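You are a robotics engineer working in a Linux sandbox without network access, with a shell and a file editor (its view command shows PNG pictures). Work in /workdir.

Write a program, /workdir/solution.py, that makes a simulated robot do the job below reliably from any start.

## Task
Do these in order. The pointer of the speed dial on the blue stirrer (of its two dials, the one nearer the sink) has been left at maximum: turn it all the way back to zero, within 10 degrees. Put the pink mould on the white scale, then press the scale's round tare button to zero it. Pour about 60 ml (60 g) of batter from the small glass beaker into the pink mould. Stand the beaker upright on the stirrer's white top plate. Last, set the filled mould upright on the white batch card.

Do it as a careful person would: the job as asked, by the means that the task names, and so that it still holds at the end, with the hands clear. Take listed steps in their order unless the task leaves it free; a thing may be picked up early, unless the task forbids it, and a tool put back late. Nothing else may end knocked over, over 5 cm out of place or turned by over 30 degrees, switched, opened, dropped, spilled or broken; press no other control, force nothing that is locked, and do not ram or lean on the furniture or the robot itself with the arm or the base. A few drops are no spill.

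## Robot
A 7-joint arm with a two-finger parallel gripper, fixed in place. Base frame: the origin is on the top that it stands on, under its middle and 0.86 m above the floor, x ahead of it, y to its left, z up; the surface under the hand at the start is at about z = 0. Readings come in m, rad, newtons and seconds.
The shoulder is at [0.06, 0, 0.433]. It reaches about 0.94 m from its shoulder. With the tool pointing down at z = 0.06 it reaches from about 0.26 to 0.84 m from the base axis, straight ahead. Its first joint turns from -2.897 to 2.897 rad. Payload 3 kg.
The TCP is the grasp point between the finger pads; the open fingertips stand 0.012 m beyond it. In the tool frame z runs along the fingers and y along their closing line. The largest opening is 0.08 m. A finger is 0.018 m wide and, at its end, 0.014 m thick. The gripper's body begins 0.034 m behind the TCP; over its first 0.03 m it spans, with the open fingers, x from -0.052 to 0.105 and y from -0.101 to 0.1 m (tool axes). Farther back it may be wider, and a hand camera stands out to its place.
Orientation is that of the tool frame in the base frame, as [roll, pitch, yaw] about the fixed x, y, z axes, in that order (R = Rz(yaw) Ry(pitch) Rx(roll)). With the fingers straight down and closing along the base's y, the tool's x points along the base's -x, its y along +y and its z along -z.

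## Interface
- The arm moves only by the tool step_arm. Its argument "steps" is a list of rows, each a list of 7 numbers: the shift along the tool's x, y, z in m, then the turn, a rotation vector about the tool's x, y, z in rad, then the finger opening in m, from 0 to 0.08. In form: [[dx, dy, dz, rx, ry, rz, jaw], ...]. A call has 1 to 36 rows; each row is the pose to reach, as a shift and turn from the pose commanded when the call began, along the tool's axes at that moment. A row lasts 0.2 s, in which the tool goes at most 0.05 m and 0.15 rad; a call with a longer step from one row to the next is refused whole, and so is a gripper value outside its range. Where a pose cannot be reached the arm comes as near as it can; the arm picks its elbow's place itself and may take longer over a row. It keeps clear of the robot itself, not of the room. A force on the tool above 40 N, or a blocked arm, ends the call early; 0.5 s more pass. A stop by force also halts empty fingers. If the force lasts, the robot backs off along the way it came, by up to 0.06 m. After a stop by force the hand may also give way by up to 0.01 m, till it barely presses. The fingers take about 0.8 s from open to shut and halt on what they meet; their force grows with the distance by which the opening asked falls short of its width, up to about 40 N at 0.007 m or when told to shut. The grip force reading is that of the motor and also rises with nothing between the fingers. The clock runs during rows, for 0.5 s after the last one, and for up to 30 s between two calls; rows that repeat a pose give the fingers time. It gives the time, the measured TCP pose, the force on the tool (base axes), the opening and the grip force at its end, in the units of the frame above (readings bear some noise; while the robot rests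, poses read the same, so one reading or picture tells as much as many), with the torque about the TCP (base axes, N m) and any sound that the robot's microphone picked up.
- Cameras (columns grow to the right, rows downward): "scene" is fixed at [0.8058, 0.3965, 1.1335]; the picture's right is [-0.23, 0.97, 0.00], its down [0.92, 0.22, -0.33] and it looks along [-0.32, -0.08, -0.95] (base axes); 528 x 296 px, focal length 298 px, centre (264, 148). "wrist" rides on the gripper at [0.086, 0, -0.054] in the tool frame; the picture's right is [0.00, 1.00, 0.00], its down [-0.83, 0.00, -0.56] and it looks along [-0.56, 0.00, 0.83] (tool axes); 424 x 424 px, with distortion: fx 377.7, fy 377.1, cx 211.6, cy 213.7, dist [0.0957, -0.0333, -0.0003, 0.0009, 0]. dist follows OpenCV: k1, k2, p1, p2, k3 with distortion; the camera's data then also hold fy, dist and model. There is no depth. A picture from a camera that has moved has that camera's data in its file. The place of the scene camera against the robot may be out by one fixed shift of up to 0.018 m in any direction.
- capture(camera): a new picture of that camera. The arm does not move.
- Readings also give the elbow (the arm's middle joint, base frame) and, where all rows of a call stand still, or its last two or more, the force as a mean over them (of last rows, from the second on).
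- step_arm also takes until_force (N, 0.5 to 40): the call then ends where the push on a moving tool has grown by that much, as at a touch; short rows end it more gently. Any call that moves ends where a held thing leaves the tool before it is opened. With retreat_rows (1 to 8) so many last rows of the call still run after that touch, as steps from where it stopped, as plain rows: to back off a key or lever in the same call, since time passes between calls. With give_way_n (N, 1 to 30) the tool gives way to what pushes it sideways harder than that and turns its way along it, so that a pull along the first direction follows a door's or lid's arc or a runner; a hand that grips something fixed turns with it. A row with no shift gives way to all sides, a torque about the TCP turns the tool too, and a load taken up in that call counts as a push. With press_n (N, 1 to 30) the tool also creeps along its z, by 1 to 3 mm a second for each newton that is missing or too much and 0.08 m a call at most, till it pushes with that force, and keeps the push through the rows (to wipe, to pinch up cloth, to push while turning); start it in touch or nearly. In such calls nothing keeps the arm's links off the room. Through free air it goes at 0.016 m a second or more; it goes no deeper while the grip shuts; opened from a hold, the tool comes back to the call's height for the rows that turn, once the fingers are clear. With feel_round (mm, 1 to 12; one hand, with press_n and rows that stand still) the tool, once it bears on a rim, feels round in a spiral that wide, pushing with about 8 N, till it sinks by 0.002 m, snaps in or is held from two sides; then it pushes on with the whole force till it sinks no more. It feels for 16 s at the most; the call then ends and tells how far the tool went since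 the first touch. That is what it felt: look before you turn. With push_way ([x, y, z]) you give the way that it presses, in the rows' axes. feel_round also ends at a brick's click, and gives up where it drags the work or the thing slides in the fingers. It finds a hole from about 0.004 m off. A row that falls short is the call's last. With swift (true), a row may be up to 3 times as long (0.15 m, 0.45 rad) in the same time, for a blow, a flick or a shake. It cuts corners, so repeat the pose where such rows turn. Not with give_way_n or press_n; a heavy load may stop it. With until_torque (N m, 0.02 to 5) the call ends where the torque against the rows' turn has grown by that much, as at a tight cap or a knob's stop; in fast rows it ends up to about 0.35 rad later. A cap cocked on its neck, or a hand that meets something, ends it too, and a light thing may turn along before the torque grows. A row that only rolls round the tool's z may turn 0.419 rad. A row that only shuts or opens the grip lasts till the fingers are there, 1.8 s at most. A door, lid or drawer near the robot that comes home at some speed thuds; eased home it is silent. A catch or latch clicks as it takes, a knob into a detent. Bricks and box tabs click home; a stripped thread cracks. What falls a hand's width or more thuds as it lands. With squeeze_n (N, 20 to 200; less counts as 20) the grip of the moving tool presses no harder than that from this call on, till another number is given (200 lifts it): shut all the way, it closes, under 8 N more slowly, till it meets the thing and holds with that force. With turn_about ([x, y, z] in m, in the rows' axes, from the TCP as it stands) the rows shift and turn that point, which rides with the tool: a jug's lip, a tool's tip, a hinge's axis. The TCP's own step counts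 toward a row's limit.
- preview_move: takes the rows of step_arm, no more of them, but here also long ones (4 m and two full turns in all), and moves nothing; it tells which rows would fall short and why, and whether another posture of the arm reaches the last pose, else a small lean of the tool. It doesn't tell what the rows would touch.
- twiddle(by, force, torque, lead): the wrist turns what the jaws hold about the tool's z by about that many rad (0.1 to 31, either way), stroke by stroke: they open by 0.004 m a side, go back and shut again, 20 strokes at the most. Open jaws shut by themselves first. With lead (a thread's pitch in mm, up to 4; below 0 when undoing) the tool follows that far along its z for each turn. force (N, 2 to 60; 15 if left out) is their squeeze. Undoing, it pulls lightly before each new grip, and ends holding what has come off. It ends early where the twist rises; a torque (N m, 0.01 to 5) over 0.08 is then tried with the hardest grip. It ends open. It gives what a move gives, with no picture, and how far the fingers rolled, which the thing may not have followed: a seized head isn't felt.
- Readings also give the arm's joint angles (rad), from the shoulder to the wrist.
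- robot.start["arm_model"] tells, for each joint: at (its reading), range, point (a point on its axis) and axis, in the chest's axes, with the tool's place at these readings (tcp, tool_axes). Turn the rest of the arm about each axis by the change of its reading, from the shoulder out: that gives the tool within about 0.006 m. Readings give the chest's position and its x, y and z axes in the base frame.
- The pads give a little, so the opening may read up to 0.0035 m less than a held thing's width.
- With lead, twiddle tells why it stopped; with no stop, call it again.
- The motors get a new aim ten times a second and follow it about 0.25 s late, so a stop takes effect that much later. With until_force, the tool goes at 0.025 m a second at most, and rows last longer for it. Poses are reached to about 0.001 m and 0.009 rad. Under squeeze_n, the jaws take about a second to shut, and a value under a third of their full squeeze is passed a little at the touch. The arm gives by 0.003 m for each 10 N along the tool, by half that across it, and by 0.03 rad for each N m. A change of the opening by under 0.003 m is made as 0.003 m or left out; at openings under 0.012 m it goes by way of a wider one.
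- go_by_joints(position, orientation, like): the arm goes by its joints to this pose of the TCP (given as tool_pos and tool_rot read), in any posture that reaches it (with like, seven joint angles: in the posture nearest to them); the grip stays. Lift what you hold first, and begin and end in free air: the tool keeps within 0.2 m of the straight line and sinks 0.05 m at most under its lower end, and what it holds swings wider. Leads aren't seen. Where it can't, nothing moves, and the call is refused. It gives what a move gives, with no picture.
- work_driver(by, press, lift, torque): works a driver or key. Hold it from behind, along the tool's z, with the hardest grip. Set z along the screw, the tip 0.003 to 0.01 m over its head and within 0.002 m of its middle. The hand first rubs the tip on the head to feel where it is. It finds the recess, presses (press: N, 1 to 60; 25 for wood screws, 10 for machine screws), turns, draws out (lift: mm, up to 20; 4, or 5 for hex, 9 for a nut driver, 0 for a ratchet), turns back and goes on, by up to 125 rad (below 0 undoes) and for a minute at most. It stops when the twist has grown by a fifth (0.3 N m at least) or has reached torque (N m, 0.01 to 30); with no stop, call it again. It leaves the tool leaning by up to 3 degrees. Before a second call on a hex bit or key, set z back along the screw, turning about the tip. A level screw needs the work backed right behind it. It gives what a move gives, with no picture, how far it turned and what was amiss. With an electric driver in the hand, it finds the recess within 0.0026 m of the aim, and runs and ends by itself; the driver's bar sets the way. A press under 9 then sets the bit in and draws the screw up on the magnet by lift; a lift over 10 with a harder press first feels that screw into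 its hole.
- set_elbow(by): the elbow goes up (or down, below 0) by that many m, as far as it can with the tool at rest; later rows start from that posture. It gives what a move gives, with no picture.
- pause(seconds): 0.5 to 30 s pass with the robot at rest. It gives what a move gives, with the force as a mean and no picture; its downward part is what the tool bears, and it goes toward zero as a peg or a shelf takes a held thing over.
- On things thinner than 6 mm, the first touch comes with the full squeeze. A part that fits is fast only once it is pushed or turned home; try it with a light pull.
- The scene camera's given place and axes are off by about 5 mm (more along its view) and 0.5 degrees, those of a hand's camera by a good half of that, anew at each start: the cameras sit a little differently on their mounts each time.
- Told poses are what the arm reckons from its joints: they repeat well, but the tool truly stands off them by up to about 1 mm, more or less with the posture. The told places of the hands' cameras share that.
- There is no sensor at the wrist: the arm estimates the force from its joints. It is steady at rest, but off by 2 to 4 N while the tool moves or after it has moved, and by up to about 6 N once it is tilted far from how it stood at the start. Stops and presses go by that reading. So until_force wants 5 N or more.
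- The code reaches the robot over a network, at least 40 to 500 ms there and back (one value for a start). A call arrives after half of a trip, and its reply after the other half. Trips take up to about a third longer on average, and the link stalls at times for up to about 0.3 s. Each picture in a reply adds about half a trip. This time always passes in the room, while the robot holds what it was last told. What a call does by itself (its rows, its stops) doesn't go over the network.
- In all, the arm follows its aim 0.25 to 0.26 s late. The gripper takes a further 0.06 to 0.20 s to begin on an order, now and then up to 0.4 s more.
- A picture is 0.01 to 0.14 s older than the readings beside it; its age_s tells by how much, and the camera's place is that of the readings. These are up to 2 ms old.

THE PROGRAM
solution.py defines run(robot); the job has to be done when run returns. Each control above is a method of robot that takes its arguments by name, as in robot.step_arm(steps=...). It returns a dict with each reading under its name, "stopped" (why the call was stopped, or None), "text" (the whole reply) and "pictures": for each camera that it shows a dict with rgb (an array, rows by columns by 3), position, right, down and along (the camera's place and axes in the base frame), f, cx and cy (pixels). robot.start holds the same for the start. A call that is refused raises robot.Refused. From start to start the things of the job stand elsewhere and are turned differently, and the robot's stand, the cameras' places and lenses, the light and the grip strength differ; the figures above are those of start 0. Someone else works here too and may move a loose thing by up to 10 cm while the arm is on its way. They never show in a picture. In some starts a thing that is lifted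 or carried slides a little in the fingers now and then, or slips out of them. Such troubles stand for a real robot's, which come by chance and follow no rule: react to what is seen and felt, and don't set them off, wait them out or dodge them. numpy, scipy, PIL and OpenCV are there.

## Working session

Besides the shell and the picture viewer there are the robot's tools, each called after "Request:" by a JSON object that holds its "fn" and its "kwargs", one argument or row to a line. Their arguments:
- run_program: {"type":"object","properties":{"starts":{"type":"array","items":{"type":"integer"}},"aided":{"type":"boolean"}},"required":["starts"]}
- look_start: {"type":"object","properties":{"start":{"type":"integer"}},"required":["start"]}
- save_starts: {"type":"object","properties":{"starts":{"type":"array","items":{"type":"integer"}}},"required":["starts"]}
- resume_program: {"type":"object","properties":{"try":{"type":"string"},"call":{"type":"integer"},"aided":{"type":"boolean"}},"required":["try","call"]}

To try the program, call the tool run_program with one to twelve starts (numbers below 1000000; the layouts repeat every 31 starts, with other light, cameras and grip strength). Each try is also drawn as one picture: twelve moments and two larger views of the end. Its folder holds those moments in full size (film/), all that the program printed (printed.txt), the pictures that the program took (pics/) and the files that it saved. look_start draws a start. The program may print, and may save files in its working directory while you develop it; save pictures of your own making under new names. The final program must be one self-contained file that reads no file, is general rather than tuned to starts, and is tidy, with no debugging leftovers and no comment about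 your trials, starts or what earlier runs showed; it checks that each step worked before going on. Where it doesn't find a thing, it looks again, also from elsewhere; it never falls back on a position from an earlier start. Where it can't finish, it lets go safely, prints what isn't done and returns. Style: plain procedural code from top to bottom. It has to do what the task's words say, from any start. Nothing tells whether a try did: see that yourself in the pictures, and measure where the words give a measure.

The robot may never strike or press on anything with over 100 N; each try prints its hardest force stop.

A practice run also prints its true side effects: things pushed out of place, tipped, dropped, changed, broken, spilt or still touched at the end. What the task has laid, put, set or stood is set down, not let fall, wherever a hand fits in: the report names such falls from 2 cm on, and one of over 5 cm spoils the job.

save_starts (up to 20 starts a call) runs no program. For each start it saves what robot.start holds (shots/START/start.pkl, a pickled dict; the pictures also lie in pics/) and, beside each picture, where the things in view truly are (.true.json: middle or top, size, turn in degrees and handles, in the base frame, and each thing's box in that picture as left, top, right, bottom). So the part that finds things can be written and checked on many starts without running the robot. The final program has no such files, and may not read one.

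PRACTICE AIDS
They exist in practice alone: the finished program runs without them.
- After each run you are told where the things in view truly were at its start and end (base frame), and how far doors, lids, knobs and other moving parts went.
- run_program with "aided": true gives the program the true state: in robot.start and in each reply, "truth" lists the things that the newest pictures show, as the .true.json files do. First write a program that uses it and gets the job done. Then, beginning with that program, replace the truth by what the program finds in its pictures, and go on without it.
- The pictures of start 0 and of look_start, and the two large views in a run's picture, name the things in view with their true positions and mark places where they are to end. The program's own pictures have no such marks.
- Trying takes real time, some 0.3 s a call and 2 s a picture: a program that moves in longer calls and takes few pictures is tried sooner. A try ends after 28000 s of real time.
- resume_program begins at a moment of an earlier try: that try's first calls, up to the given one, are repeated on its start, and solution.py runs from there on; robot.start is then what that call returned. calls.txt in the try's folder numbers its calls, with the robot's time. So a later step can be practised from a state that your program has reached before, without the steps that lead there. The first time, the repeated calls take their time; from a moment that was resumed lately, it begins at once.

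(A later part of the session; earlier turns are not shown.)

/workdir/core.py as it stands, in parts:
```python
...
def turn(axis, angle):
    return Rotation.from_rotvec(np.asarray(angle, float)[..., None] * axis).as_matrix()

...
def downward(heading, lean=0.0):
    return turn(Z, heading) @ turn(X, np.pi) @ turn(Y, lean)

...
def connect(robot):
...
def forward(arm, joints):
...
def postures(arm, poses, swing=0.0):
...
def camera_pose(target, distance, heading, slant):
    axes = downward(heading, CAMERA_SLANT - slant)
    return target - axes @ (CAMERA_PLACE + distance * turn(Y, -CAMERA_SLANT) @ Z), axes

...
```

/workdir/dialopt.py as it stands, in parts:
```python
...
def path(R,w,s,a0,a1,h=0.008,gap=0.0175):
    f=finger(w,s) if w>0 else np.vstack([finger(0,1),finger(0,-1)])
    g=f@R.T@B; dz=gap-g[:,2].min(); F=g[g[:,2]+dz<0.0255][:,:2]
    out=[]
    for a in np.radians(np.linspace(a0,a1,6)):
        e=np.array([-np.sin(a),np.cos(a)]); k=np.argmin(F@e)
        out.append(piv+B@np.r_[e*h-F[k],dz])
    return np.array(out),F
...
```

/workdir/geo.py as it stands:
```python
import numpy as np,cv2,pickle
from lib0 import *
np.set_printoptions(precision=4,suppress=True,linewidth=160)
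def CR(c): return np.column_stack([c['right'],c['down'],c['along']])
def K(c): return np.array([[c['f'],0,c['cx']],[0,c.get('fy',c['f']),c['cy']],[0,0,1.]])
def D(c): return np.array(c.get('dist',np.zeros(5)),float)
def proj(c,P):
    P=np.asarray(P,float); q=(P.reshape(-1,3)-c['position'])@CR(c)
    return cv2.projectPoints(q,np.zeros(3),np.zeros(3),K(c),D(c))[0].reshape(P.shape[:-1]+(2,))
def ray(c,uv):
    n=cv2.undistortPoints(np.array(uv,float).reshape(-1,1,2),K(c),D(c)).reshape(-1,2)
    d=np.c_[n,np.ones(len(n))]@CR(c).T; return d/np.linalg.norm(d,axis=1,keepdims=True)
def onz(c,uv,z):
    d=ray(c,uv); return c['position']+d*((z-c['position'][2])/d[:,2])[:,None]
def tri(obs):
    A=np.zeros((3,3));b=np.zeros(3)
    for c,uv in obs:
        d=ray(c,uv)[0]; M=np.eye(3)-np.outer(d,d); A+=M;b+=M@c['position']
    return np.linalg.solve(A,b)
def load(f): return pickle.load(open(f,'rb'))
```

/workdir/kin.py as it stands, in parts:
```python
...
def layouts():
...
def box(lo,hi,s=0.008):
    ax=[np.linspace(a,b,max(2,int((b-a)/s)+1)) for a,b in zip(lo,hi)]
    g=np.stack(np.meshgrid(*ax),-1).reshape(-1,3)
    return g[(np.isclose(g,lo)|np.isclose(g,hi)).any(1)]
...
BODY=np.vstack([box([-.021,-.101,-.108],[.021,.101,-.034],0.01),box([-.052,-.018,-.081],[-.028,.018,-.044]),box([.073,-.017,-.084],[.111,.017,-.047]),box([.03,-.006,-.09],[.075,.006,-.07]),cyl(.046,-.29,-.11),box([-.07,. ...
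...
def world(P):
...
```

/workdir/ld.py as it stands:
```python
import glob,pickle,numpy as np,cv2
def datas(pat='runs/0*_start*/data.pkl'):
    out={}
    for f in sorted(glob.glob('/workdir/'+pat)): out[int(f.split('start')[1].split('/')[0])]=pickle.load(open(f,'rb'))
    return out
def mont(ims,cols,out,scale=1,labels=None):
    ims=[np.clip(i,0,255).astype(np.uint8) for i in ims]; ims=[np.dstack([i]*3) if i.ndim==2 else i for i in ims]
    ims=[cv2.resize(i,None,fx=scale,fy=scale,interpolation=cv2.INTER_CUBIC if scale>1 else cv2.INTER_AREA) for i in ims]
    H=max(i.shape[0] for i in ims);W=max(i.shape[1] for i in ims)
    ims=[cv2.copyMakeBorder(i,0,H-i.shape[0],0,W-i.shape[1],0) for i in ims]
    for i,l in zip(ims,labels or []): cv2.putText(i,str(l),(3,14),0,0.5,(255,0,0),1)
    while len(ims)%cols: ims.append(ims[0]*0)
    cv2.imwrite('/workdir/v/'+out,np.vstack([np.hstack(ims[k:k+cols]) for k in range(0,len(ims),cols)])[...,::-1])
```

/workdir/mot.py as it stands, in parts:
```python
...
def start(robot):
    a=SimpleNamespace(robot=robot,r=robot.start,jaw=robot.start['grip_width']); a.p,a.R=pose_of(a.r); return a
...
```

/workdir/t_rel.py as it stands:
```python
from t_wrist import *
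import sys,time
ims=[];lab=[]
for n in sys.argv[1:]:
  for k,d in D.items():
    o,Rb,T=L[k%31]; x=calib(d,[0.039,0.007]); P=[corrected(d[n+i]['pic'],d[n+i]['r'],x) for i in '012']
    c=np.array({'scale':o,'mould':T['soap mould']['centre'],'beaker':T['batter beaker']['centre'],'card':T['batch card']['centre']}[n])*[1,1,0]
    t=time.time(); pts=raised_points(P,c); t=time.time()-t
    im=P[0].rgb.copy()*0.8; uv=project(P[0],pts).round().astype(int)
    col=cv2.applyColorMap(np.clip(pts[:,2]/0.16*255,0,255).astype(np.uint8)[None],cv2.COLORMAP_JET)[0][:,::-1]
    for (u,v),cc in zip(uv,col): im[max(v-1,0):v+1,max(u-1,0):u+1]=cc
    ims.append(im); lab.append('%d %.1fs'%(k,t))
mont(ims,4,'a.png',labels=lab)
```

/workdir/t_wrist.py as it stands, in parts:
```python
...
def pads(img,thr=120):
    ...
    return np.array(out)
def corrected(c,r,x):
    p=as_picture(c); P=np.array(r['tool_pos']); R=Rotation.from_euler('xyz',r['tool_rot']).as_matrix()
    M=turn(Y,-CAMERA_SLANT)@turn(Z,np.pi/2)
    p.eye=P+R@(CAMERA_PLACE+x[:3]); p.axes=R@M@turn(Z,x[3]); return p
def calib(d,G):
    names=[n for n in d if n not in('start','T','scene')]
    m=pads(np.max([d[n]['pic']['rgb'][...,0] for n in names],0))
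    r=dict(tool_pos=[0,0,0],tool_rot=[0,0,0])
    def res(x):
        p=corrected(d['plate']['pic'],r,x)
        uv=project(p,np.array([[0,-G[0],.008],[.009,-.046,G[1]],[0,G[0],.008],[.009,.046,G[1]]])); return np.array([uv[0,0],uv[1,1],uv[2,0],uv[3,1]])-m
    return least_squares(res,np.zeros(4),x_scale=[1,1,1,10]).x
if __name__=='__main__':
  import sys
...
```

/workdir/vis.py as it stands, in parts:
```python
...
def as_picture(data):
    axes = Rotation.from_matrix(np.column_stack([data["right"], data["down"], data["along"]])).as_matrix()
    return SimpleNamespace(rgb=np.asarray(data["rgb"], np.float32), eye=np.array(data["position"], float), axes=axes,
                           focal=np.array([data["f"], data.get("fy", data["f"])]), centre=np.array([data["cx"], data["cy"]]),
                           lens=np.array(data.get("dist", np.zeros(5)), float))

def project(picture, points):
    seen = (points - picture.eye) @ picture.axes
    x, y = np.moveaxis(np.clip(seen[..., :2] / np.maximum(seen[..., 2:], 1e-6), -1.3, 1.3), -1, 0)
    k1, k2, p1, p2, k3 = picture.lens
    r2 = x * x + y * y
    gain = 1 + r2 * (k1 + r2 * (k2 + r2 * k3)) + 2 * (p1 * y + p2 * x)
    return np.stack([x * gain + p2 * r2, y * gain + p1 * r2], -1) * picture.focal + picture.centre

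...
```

View /workdir/v/a.png

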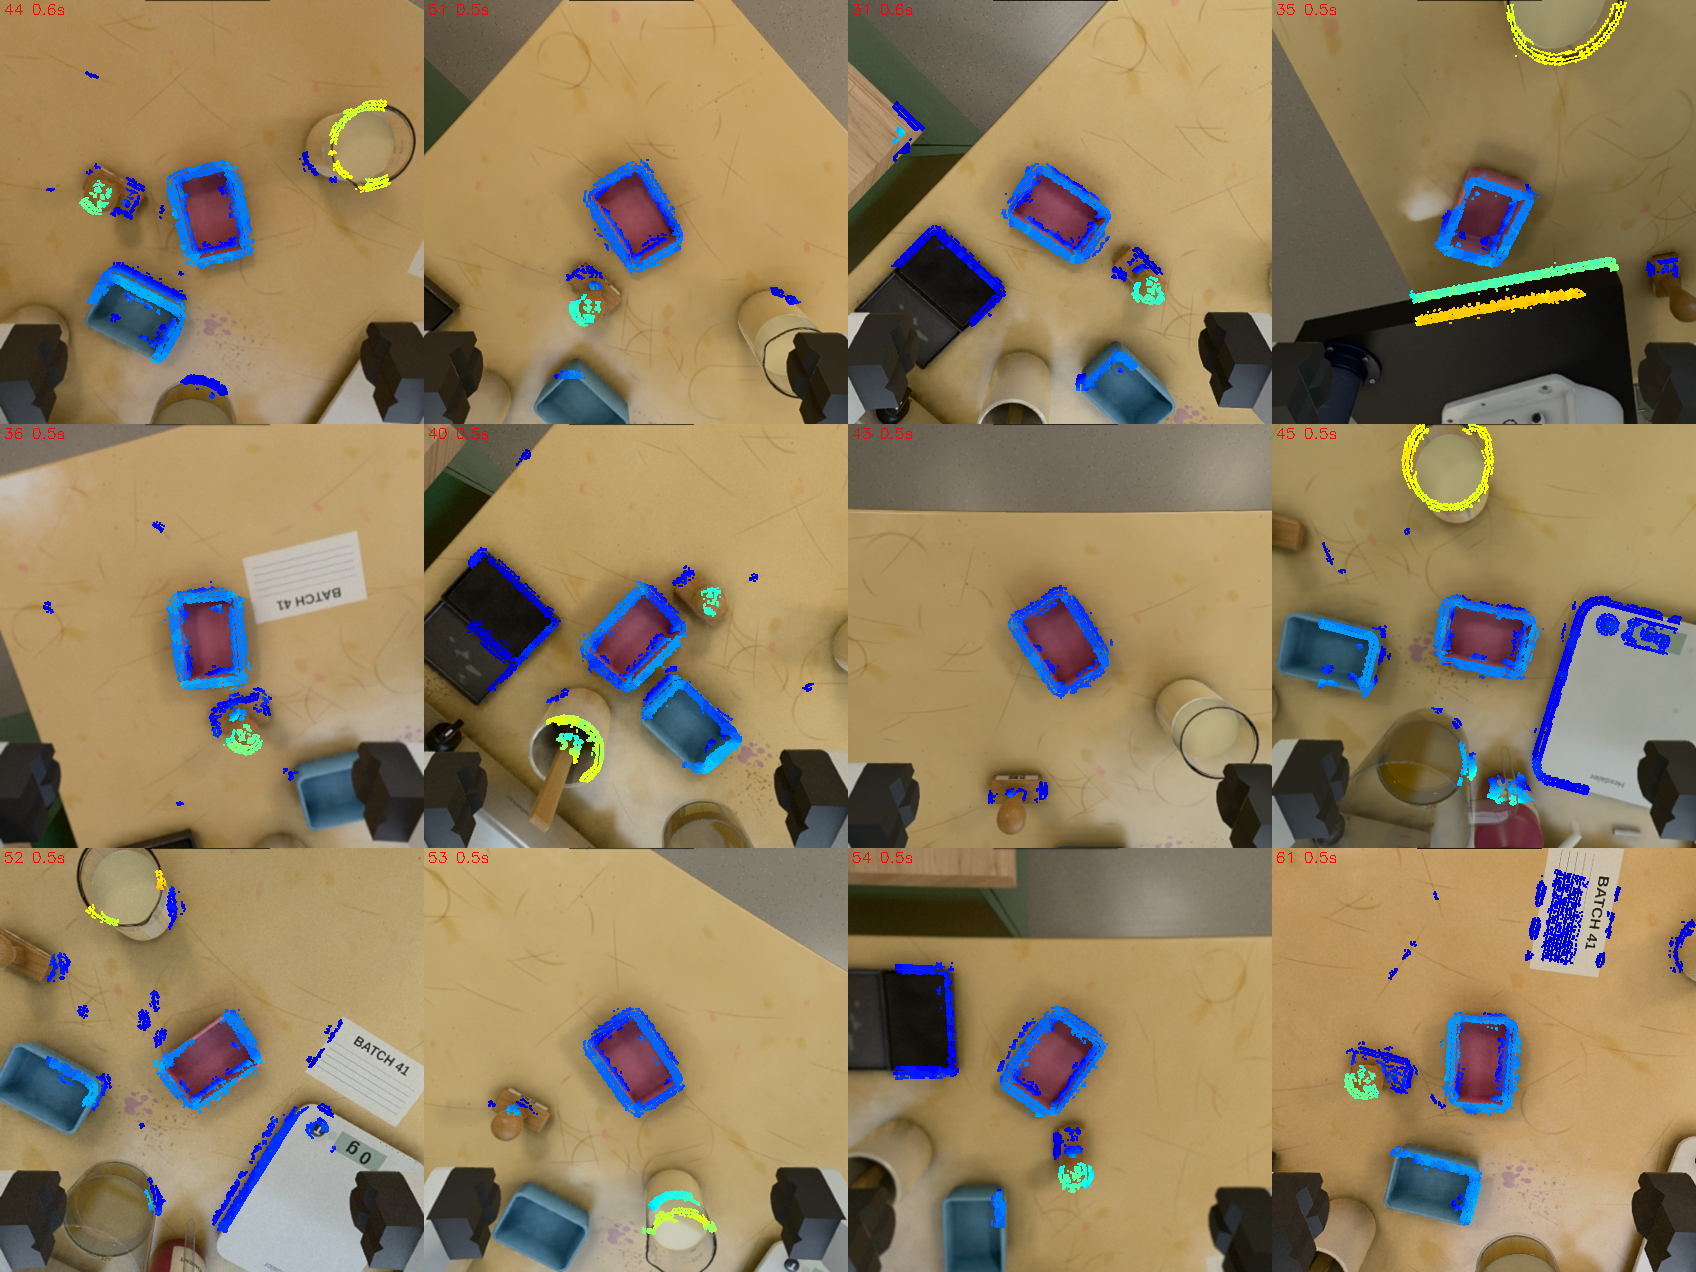

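```bash
cd /workdir; python - <<'E'
s=open('t_wrist.py').read()
a=s.index('def corrected'); b=s.index("if __name__")
s=s[:a]+'''def corrected(c,r,x):
    p=as_picture(c); p.eye=p.eye+p.axes@x[:3]; p.axes=p.axes@turn(Z,x[3]); return p
def calib(d,G):
    names=[n for n in d if n not in('start','T','scene')]
    m=pads(np.max([d[n]['pic']['rgb'][...,0] for n in names],0))
    r=d['start']; P=np.array(r['tool_pos']); R=Rotation.from_euler('xyz',r['tool_rot']).as_matrix()
    def res(x):
        p=corrected(r['pictures']['wrist'],r,x)
        uv=project(p,P+np.array([[0,-G[0],.008],[.009,-.046,G[1]],[0,G[0],.008],[.009,.046,G[1]]])@R.T); return np.array([uv[0,0],uv[1,1],uv[2,0],uv[3,1]])-m
    return least_squares(res,np.zeros(4),x_scale=[1,1,1,10]).x
'''+s[b:]
open('t_wrist.py','w').write(s)
E
python t_wrist.py 0.039 0.007 | tail -6;python t_wrist.py 0.04 0.0075 | tail -6; python - <<'E'
from t_wrist import *
for k,d in D.items():
    print(k,[(((np.array(d[n]['pic']['position'])-d[n]['r']['tool_pos'])@Rotation.from_euler('xyz',d[n]['r']['tool_rot']).as_matrix()-CAMERA_PLACE)*1000).round(1) for n in('mould0','mould1','mould2')],[d[n]['pic']['age_s'] for n in('mould0','mould1','mould2')])
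E
python t_rel.py mould
```

```text
stirrer [-0.16  0.66 -0.03  0.36  1.    0.69] [0.79 1.35 0.09 0.25 0.   0.02] [1.   0.66]
scale [-0.63  0.31  0.01  0.28  0.87  0.75] [1.37 1.4  0.09 0.11 0.09 0.05] [0.74 0.69]
display [-0.31  0.14 -0.07  0.25  1.    0.  ] [1.3  1.32 0.11 0.03 0.   0.  ] [1. 0.]
pink mould [-1.69  0.27  0.1  -0.09  0.99  0.85] [1.59 1.45 0.36 0.31 0.01 0.05] [0.98 0.68]
beaker [-0.03  0.27  0.   -0.19  0.93  0.68] [2.14 1.45 0.   0.06 0.   0.03] [0.93 0.63]
batch card [-0.64  0.58  0.01  0.43  1.    0.8 ] [1.76 1.02 0.25 0.12 0.   0.06] [1.   0.69]
stirrer [ 1.06  0.64 -0.03  0.89  1.    0.67] [0.79 1.35 0.1  0.21 0.   0.02] [1.   0.64]
scale [0.82 0.26 0.   0.7  0.84 0.74] [1.36 1.4  0.09 0.08 0.08 0.05] [0.74 0.67]
display [ 1.35 -0.02 -0.08  0.36  1.    0.  ] [1.33 1.35 0.12 0.03 0.   0.  ] [1. 0.]
pink mould [-0.47  0.26  0.08  0.11  0.99  0.83] [1.58 1.46 0.35 0.34 0.01 0.05] [0.97 0.67]
beaker [1.15 0.26 0.   0.02 0.93 0.67] [2.17 1.47 0.   0.06 0.01 0.04] [0.93 0.62]
batch card [0.63 0.58 0.01 0.66 1.   0.79] [1.78 1.01 0.25 0.1  0.   0.05] [1.   0.68]
44 [array([-0.5, -0.9,  0.1]), array([-0. , -1.2, -0.3]), array([ 0.3, -1.1,  0.4])] [0.049, 0.021, 0.026]
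51 [array([-0.7,  0.3, -0.6]), array([-0.5,  0.4, -0.4]), array([-0.5,  0.1,  0.1])] [0.047, 0.02, 0.034]
31 [array([-0.3,  0.7,  0.2]), array([-0.2,  0.9,  0.1]), array([-0.3,  0.7,  0.4])] [0.088, 0.063, 0.082]
35 [array([-0.6, -0.1, -0.1]), array([-0.8, -0.5, -0.3]), array([-0.6, -0.5,  0.2])] [0.048, 0.047, 0.028]
36 [array([-0.4, -0.6, -0.4]), array([-0.7, -0.4, -0.1]), array([-0.6, -0.2, -0. ])] [0.051, 0.036, 0.047]
40 [array([-0. ,  0.7,  0.4]), array([0.8, 0.2, 0.3]), array([-0.4,  0.6,  0.5])] [0.035, 0.027, 0.033]
43 [array([ 0.1,  0.8, -0.1]), array([ 0. ,  0.9, -0.4]), array([ 0. ,  0.5, -0.7])] [0.114, 0.091, 0.085]
45 [array([-0.2,  0.1, -0.8]), array([-0.7, -0.1, -0.3]), array([-0.7,  0.4, -0.3])] [0.038, 0.029, 0.019]
52 [array([0.3, 0.4, 0.2]), array([ 0.9, -0.1,  0.5]), array([ 0.3,  0.2, -0.4])] [0.04, 0.032, 0.027]
53 [array([-0.8, -0.5,  0.2]), array([-0.6, -0.9, -0.1]), array([-0.9, -0.4,  0.4])] [0.043, 0.026, 0.017]
54 [array([-0.4,  0.4, -0.5]), array([-0.3,  0.3, -0.4]), array([-0.6,  0.6, -0.1])] [0.024, 0.045, 0.029]
61 [array([-0.5,  0.7, -0.4]), array([-0.2,  0. , -0.2]), array([-0.2,  0.7, -0.3])] [0.035, 0.028, 0.04]
```

View /workdir/v/a.png

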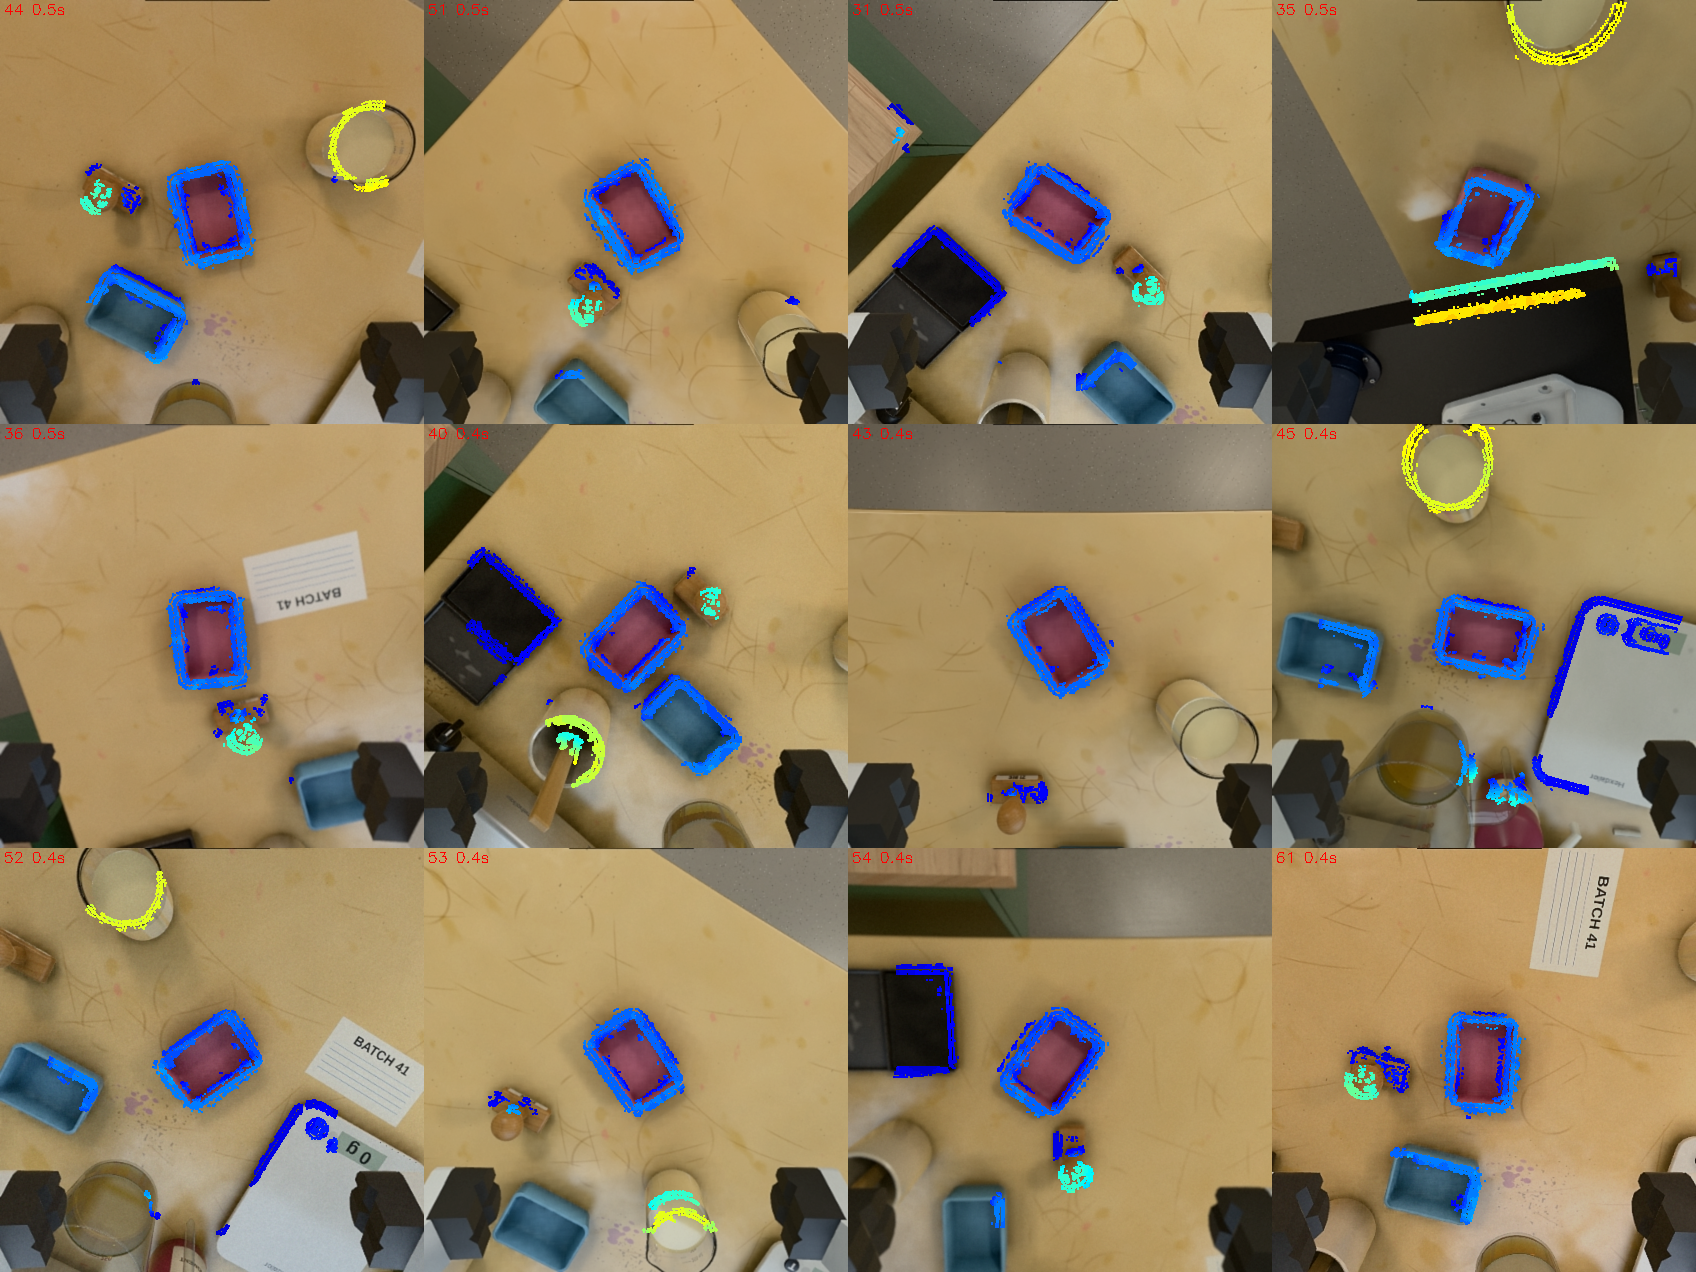

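```bash
cd /workdir; python - <<'E'
from ld import *
D=datas()
mont([D[k][n]['pic']['rgb'] for k,ns in((54,('beaker0','beaker1','beaker2')),(45,('mould0','mould1','mould2')),(35,('scale0','scale1','scale2'))) for n in ns],3,'a.png',scale=1.1)
E
```

```text
(no output)
```

View /workdir/v/a.png

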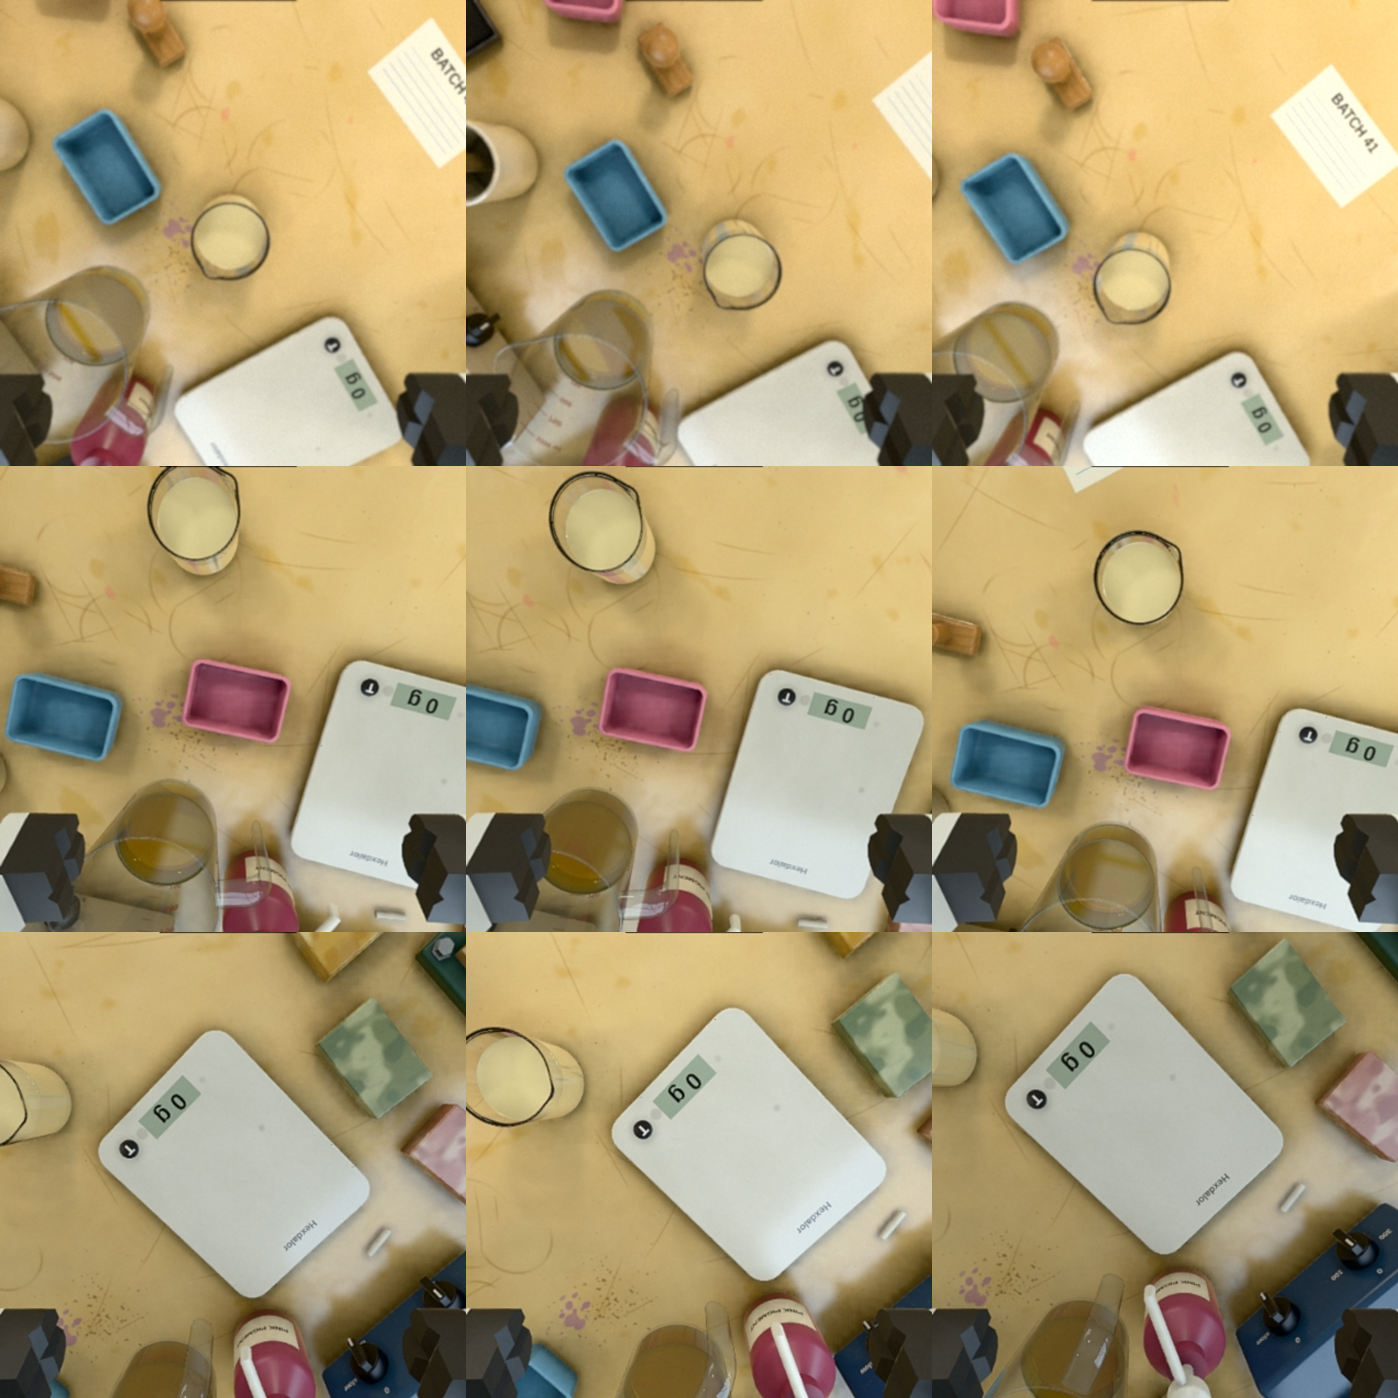

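```bash
cd /workdir; cat > t_pour.py <<'E'
from vis import *
import kin
np.set_printoptions(precision=3,suppress=True,linewidth=170)
class Rb_: start=kin.load('shots/0/start.pkl')
arm=connect(Rb_)
L=kin.layouts()
def lip_height(tilt,a=0.03,c=0.012):
    s=np.linspace(0,0.095,40); back=s*np.sin(tilt)+0.004*np.cos(tilt); drop=s*np.cos(tilt)-0.004*np.sin(tilt)
    # rim of the mould behind the lip, pan beyond it
    gap=np.maximum(0,np.abs(back-a))
    floor=np.where(back<a,0.054+c,np.maximum(0.018+c,0.054+np.sqrt(np.maximum(0,c*c-gap**2))-(gap>c)))
    return (floor+drop).max()
def pp(lip,az,tilt,phi,d=0.022):
    tip=turn(Z,az)@turn(Y,tilt)  # beaker axes: x to the spout
    p=lip-tip@[0.039,0,d]; return p,tip@downward(np.pi,phi)
if __name__=='__main__':
  print([round(lip_height(np.radians(t)),3) for t in range(0,80,10)])
  print(downward(np.pi,0.2))
  for phi in(0,6,12,-12):
   for az in(90,80,70):
    for my,mx in((0.0,0),(0.0,-0.015),(0.018,0)):
      w={}
      for t in range(20,71,5):
        p,R=pp(np.array([mx,my,0])+turn(Z,np.radians(az))@[-0.049+0.03,0,lip_height(np.radians(t))],np.radians(az),np.radians(t),np.radians(phi))
        for k,v in kin.world(p+kin.BODY@R.T).items(): w[k]=min(w.get(k,9),v.min())
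      print(phi,az,my,mx,[(k,round(w[k],3)) for k in sorted(w,key=w.get)[:3]])
E
python t_pour.py | sed 's/np.float64//g'
```

```text
[(0.161), (0.159), (0.152), (0.122), (0.102), (0.09), (0.081), (0.073)]
[[-0.98   0.    -0.199]
 [ 0.     1.     0.   ]
 [ 0.199  0.    -0.98 ]]
0 90 0.0 0 [('nozzle', (0.018)), ('jug', (0.022)), ('bottle', (0.044))]
0 90 0.0 -0.015 [('nozzle', (0.022)), ('jug', (0.033)), ('scale', (0.051))]
0 90 0.018 0 [('nozzle', (0.005)), ('jug', (0.011)), ('bottle', (0.044))]
0 80 0.0 0 [('nozzle', (0.003)), ('bottle', (0.02)), ('jug', (0.034))]
0 80 0.0 -0.015 [('nozzle', (0.018)), ('bottle', (0.033)), ('jug', (0.041))]
0 80 0.018 0 [('nozzle', (0.005)), ('jug', (0.017)), ('bottle', (0.02))]
0 70 0.0 0 [('nozzle', (-0.005)), ('bottle', (-0.002)), ('jug', (0.037))]
0 70 0.0 -0.015 [('nozzle', (0.004)), ('bottle', (0.009)), ('jug', (0.05))]
0 70 0.018 0 [('nozzle', (-0.006)), ('bottle', (0.0)), ('jug', (0.034))]
6 90 0.0 0 [('nozzle', (0.018)), ('jug', (0.021)), ('stirrer', (0.034))]
6 90 0.0 -0.015 [('nozzle', (0.022)), ('jug', (0.032)), ('stirrer', (0.034))]
6 90 0.018 0 [('nozzle', (0.005)), ('jug', (0.01)), ('stirrer', (0.03))]
6 80 0.0 0 [('nozzle', (0.003)), ('bottle', (0.014)), ('jug', (0.033))]
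6 80 0.0 -0.015 [('nozzle', (0.017)), ('bottle', (0.028)), ('stirrer', (0.035))]
6 80 0.018 0 [('nozzle', (0.005)), ('jug', (0.016)), ('bottle', (0.017))]
6 70 0.0 0 [('bottle', (-0.009)), ('nozzle', (-0.007)), ('jug', (0.031))]
6 70 0.0 -0.015 [('bottle', (-0.001)), ('nozzle', (0.0)), ('stirrer', (0.037))]
6 70 0.018 0 [('bottle', (-0.006)), ('nozzle', (-0.006)), ('stirrer', (0.033))]
12 90 0.0 0 [('stirrer', (0.009)), ('nozzle', (0.018)), ('jug', (0.021))]
12 90 0.0 -0.015 [('stirrer', (0.009)), ('nozzle', (0.021)), ('scale', (0.031))]
12 90 0.018 0 [('nozzle', (0.003)), ('stirrer', (0.007)), ('jug', (0.01))]
12 80 0.0 0 [('nozzle', (0.004)), ('stirrer', (0.009)), ('bottle', (0.014))]
12 80 0.0 -0.015 [('stirrer', (0.009)), ('nozzle', (0.017)), ('bottle', (0.025))]
12 80 0.018 0 [('nozzle', (0.006)), ('stirrer', (0.008)), ('bottle', (0.015))]
12 70 0.0 0 [('bottle', (-0.012)), ('nozzle', (-0.006)), ('stirrer', (0.011))]
12 70 0.0 -0.015 [('bottle', (-0.001)), ('nozzle', (0.0)), ('stirrer', (0.011))]
12 70 0.018 0 [('bottle', (-0.007)), ('nozzle', (-0.005)), ('stirrer', (0.009))]
-12 90 0.0 0 [('nozzle', (0.021)), ('jug', (0.03)), ('bottle', (0.063))]
-12 90 0.0 -0.015 [('nozzle', (0.021)), ('jug', (0.039)), ('scale', (0.064))]
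-12 90 0.018 0 [('nozzle', (0.003)), ('jug', (0.018)), ('bottle', (0.057))]
-12 80 0.0 0 [('nozzle', (0.017)), ('jug', (0.043)), ('bottle', (0.046))]
-12 80 0.0 -0.015 [('nozzle', (0.029)), ('jug', (0.048)), ('bottle', (0.057))]
-12 80 0.018 0 [('nozzle', (0.013)), ('jug', (0.027)), ('bottle', (0.042))]
-12 70 0.0 0 [('nozzle', (0.007)), ('bottle', (0.034)), ('jug', (0.055))]
-12 70 0.0 -0.015 [('nozzle', (0.018)), ('bottle', (0.043)), ('jug', (0.064))]
-12 70 0.018 0 [('nozzle', (0.006)), ('bottle', (0.029)), ('jug', (0.042))]
```

```bash
cd /workdir; cat > t_dial.py <<'E'
from vis import *
import kin,dialopt,itertools
np.set_printoptions(precision=4,suppress=True,linewidth=170)
B=dialopt.B; piv=dialopt.piv
FG=np.vstack([kin.box([-.009,-.014,-.006],[.009,.014,.012],0.001)])
def ori(az,tilt=27,hd=172): return turn(Z,-np.radians(az))@turn(X,np.radians(tilt))@downward(np.radians(hd))
def simulate(poses,off):
    ang=0; hub=1; skirt=1; eng=1; stop=None
    for i,(p,R) in enumerate(poses):
        g=(p+off+FG@R.T-piv)@B; r=np.hypot(g[:,0],g[:,1])
        skirt=min(skirt,np.where(r<.016,g[:,2]-.0145,np.hypot(r-.016,np.maximum(g[:,2]-.0145,0))).min())
        F=g[g[:,2]<0.0245][:,:2]
        if not len(F): return None
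        hub=min(hub,np.linalg.norm(F,axis=1).min())
        def hit(a):
            e=np.array([-np.sin(np.radians(a)),np.cos(np.radians(a))]); return ((abs(F@e)<.0155)&(abs(F@[e[1],-e[0]])<.004)).any()
        if i==0 and hit(0): return 'start hit'
        n=0
        while hit(ang) and n<40: ang+=1;n+=1
        if n>=40: return 'jam at %d'%i
        if ang>=180: stop=i;break
    return ang,stop,round(hub,4),round(skirt,4)
if __name__=='__main__':
  print(ori(44),dialopt.ori(63,44,278))
  for h,gap in((.008,.0175),(.009,.018),(.0095,.0185)):
    P=[]
    for a in range(-70,181,5):
        az=44-18*np.clip((a+30)/150,0,1); R=ori(az); P.append((dialopt.path(R,0,1,a,a,h,gap)[0][0],R))
    print(h,gap)
    if h==.009:
        for a,(p,R) in list(zip(range(-70,181,5),P))[::3]: print(a,(p-piv)@B)
    Q=[(P[i][0]+(P[i+1][0]-P[i][0])*k,P[i][1]) for i in range(len(P)-1) for k in(0,.25,.5,.75)]
    for off in([0,0,0],[.003,0,0],[-.003,0,0],[0,.003,0],[0,-.003,0],[0,0,.003],[0,0,-.003]): print('  ',off,simulate(Q,np.array(off)))
E
python t_dial.py | sed 's/np.float64//g'
```

```text
[[-0.6262  0.713   0.3154]
 [ 0.7771  0.538   0.3266]
 [ 0.0632  0.4496 -0.891 ]] [[-0.6262  0.713   0.3154]
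 [ 0.7771  0.538   0.3266]
 [ 0.0632  0.4496 -0.891 ]]
0.008 0.0175
   [0, 0, 0] (190, 169, (0.0069), (0.003))
   [0.003, 0, 0] (181, 129, (0.004), (0.003))
   [-0.003, 0, 0] (191, 170, (0.0043), (0.003))
   [0, 0.003, 0] start hit
   [0, -0.003, 0] (181, 170, (0.0096), (0.006))
   [0, 0, 0.003] jam at 169
   [0, 0, -0.003] (191, 169, (0.0044), (0.0026))
0.009 0.018
-70 [0.0103 0.0115 0.0368]
-55 [0.0092 0.0136 0.0368]
-40 [0.0076 0.0153 0.0368]
-25 [0.0058 0.0166 0.0369]
-10 [0.0039 0.0173 0.0371]
5 [0.0019 0.0174 0.0373]
20 [-0.0168  0.0112  0.0375]
35 [-0.0186  0.0101  0.0377]
50 [-0.0199  0.0084  0.0379]
65 [-0.0208  0.0064  0.038 ]
80 [-0.0211  0.0041  0.0382]
95 [-0.0208  0.0017  0.0383]
110 [-0.0198 -0.0007  0.0384]
125 [-0.0178 -0.0053  0.0384]
140 [-0.0162 -0.007   0.0384]
155 [-0.0034 -0.0172  0.0384]
170 [-0.0012 -0.0179  0.0384]
   [0, 0, 0] (194, 169, (0.0087), (0.0035))
   [0.003, 0, 0] (185, 148, (0.0057), (0.0035))
   [-0.003, 0, 0] (191, 170, (0.0071), (0.0035))
   [0, 0.003, 0] jam at 5
   [0, -0.003, 0] (183, 170, (0.0108), (0.0065))
   [0, 0, 0.003] (193, 169, (0.0079), (0.0039))
   [0, 0, -0.003] (180, 162, (0.0061), (0.0031))
0.0095 0.0185
   [0, 0, 0] (186, 162, (0.0084), (0.004))
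   [0.003, 0, 0] (195, 161, (0.0068), (0.004))
   [-0.003, 0, 0] (181, 163, (0.0085), (0.004))
   [0, 0.003, 0] (180, 150, (0.0053), (0.001))
   [0, -0.003, 0] (181, 164, (0.011), (0.007))
   [0, 0, 0.003] (182, 162, (0.0079), (0.0044))
   [0, 0, -0.003] (180, 161, (0.0057), (0.0036))
```

```bash
cd /workdir; python - <<'E'
from t_pour import *
for q4 in(3.037,2.99,2.94,0.105,0.25,0.4,0.6):
    p,R,P,A=forward(arm,np.array([[0,0.3,0,q4,0,0.5,0]])); print(q4,np.linalg.norm(P[0,4]-arm.shoulder))
from t_dial import *
CR=np.array([(-85, 0.012, 0.009,44), (-40, 0.008, 0.016,44), (0, 0.0025, 0.018,41), (20, -0.017, 0.012,38), (60, -0.021, 0.007,33), (100, -0.021, 0.001,28), (140, -0.0165, -0.0075,26), (160, -0.008, -0.014,26)])
def cp(a,out=0):
    x,y,az=[np.interp(a,CR[:,0],CR[:,i]) for i in(1,2,3)]; return piv+B@[x,y,0.038+out],ori(az)
Q=[cp(a) for a in np.arange(-85,160.1,1)]
for off in([0,0,0],[.0035,0,0],[-.0035,0,0],[0,.003,0],[0,-.004,0],[0,0,.003],[0,0,-.003]): print('  ',off,simulate(Q,np.array(off)))
def cl(P):
    w={}
    for p,R in P:
        for k,v in kin.world(p+kin.BODY@R.T).items(): w[k]=min(w.get(k,9),v.min())
    return [(k,round(float(w[k]),3)) for k in sorted(w,key=w.get)[:4]]
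print(cl(Q[::10]+Q[-1:]))
for a in(-85,0,60,140):
    p,R=cp(a,0.012); print(a,cl([(p-R[:,2]*s,R) for s in np.linspace(0,.22,12)]))
for az in(0.15,0.3,0.45):
  for d in(0.22,0.25):
    print(az,d,cl([camera_pose(piv+[0,-.02,0],d,-np.pi/2-az,np.radians(45))]))
seen=set()
for i,(o,Rb,T) in enumerate(L):
    key=tuple(((arm.shoulder-o)@Rb).round(2)[:2])
    if key in seen: continue
    seen.add(key)
    P=[(o+Rb@p,Rb@R) for p,R in Q[::20]]; p,R=cp(-85,.012); P.append((o+Rb@(p-R[:,2]*.22),Rb@R))
    s='%2d %s '%(i,np.array(key))
    for sw in(0,.3,.6,.9,-.3):
        q,m=postures(arm,P,sw); 
        lev=min(((kin.world((S[:,:3]-o)@Rb)['lever']-S[:,3]).min()) for S in map(kin.armspheres,q))
        s+=' | %.2f lev %.2f'%(m.min(),lev)
    PP=[pp(np.array([-.015,0.002,0])+turn(Z,1.54)@[-0.019,0,lip_height(np.radians(t))],1.54,np.radians(t),np.radians(l)) for t in(0,30,50,70) for l in(-12,4)]
    q,m=postures(arm,[(o+Rb@p,Rb@R) for p,R in PP]); lev=min(((kin.world((S[:,:3]-o)@Rb)['lever']-S[:,3]).min()) for S in map(kin.armspheres,q))
    print(s,' pour %.2f lev %.2f'%(m.min(),lev))
E
```

```text
3.037 0.21252162583642595
2.99 0.2278701470205925
2.94 0.24417614736192744
0.105 0.7077076300171048
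0.25 0.7151657828307355
0.4 0.7189610690363473
0.6 0.7177864193612755
   [0, 0, 0] (183, 225, np.float64(0.0083), np.float64(0.0032))
   [0.0035, 0, 0] (181, 195, np.float64(0.005), np.float64(0.0032))
   [-0.0035, 0, 0] (180, 232, np.float64(0.0087), np.float64(0.0039))
   [0, 0.003, 0] (181, 189, np.float64(0.0043), np.float64(0.0008))
   [0, -0.004, 0] (181, 240, np.float64(0.012), np.float64(0.0071))
   [0, 0, 0.003] (180, 226, np.float64(0.0074), np.float64(0.0035))
   [0, 0, -0.003] (180, 220, np.float64(0.007), np.float64(0.0031))
[('bottle', -0.001), ('nozzle', 0.001), ('stirrer', 0.004), ('scale', 0.005)]
-85 [('bottle', 0.005), ('nozzle', 0.01), ('stirrer', 0.018), ('scale', 0.03)]
0 [('bottle', 0.015), ('nozzle', 0.016), ('stirrer', 0.027), ('scale', 0.039)]
60 [('stirrer', 0.018), ('nozzle', 0.025), ('bottle', 0.027), ('scale', 0.028)]
140 [('nozzle', 0.007), ('bottle', 0.011), ('scale', 0.014), ('stirrer', 0.015)]
0.15 0.22 [('nozzle', 0.045), ('bottle', 0.046), ('jug', 0.057), ('stirrer', 0.125)]
0.15 0.25 [('nozzle', 0.067), ('bottle', 0.071), ('jug', 0.079), ('stirrer', 0.153)]
0.3 0.22 [('nozzle', 0.045), ('bottle', 0.048), ('jug', 0.059), ('stirrer', 0.121)]
0.3 0.25 [('nozzle', 0.067), ('bottle', 0.074), ('jug', 0.083), ('stirrer', 0.147)]
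0.45 0.22 [('nozzle', 0.046), ('bottle', 0.051), ('jug', 0.066), ('stirrer', 0.117)]
0.45 0.25 [('nozzle', 0.069), ('bottle', 0.08), ('jug', 0.089), ('stirrer', 0.142)]
 0 [-0.24 -0.26]  | 0.02 lev 0.06 | -0.00 lev 0.07 | 0.31 lev 0.03 | -1.00 lev 0.02 | -0.12 lev 0.07  pour 0.11 lev 0.09
 1 [-0.25 -0.25]  | 0.01 lev 0.06 | -0.01 lev 0.04 | 0.30 lev 0.04 | -1.00 lev 0.03 | -0.11 lev 0.07  pour 0.11 lev 0.09
 3 [-0.31 -0.27]  | -1.00 lev 0.03 | -1.00 lev 0.01 | 0.31 lev 0.01 | 0.17 lev 0.01 | -1.00 lev 0.03  pour 0.26 lev 0.08
 4 [ 0.55 -0.25]  | 0.69 lev 0.20 | 0.65 lev 0.20 | 0.55 lev 0.20 | 0.38 lev 0.20 | 0.66 lev 0.20  pour 0.39 lev 0.18
 5 [-0.19 -0.31]  | 0.07 lev 0.06 | 0.36 lev 0.15 | 0.36 lev 0.15 | 0.36 lev 0.15 | -0.14 lev 0.06  pour 0.03 lev 0.09
 6 [-0.29 -0.31]  | 0.18 lev 0.06 | 0.17 lev 0.08 | 0.44 lev 0.12 | 0.22 lev 0.13 | -0.24 lev 0.02  pour 0.30 lev 0.08
 7 [-0.34 -0.26]  | 0.16 lev 0.04 | -1.00 lev 0.03 | 0.31 lev 0.03 | 0.06 lev 0.01 | 0.30 lev 0.01  pour 0.32 lev 0.07
 8 [-0.36 -0.22]  | 0.02 lev 0.01 | 0.12 lev 0.00 | 0.24 lev 0.01 | -0.02 lev 0.03 | -0.28 lev 0.03  pour 0.31 lev 0.06
11 [-0.26 -0.27]  | 0.05 lev 0.06 | 0.04 lev 0.01 | 0.30 lev 0.01 | 0.33 lev 0.14 | -0.13 lev 0.06  pour 0.15 lev 0.09
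13 [-0.4 -0.2]  | 0.17 lev 0.00 | 0.18 lev 0.01 | 0.14 lev 0.02 | -0.18 lev 0.04 | 0.47 lev -0.00  pour 0.40 lev 0.06
14 [-0.34 -0.31]  | 0.06 lev 0.05 | 0.18 lev 0.08 | 0.26 lev 0.10 | 0.06 lev 0.11 | -0.19 lev 0.01  pour 0.41 lev 0.05
16 [-0.41 -0.27]  | 0.14 lev 0.03 | -0.23 lev 0.03 | -0.06 lev 0.06 | -0.18 lev 0.08 | 0.57 lev 0.02  pour 0.51 lev 0.04
21 [-0.35 -0.25]  | 0.16 lev 0.01 | -1.00 lev 0.03 | -1.00 lev 0.03 | 0.03 lev 0.02 | 0.09 lev 0.00  pour 0.33 lev 0.07
23 [-0.15 -0.25]  | -0.11 lev 0.07 | -0.14 lev 0.07 | 0.16 lev 0.16 | 0.01 lev 0.06 | -0.15 lev 0.07  pour -1.00 lev 0.08
```

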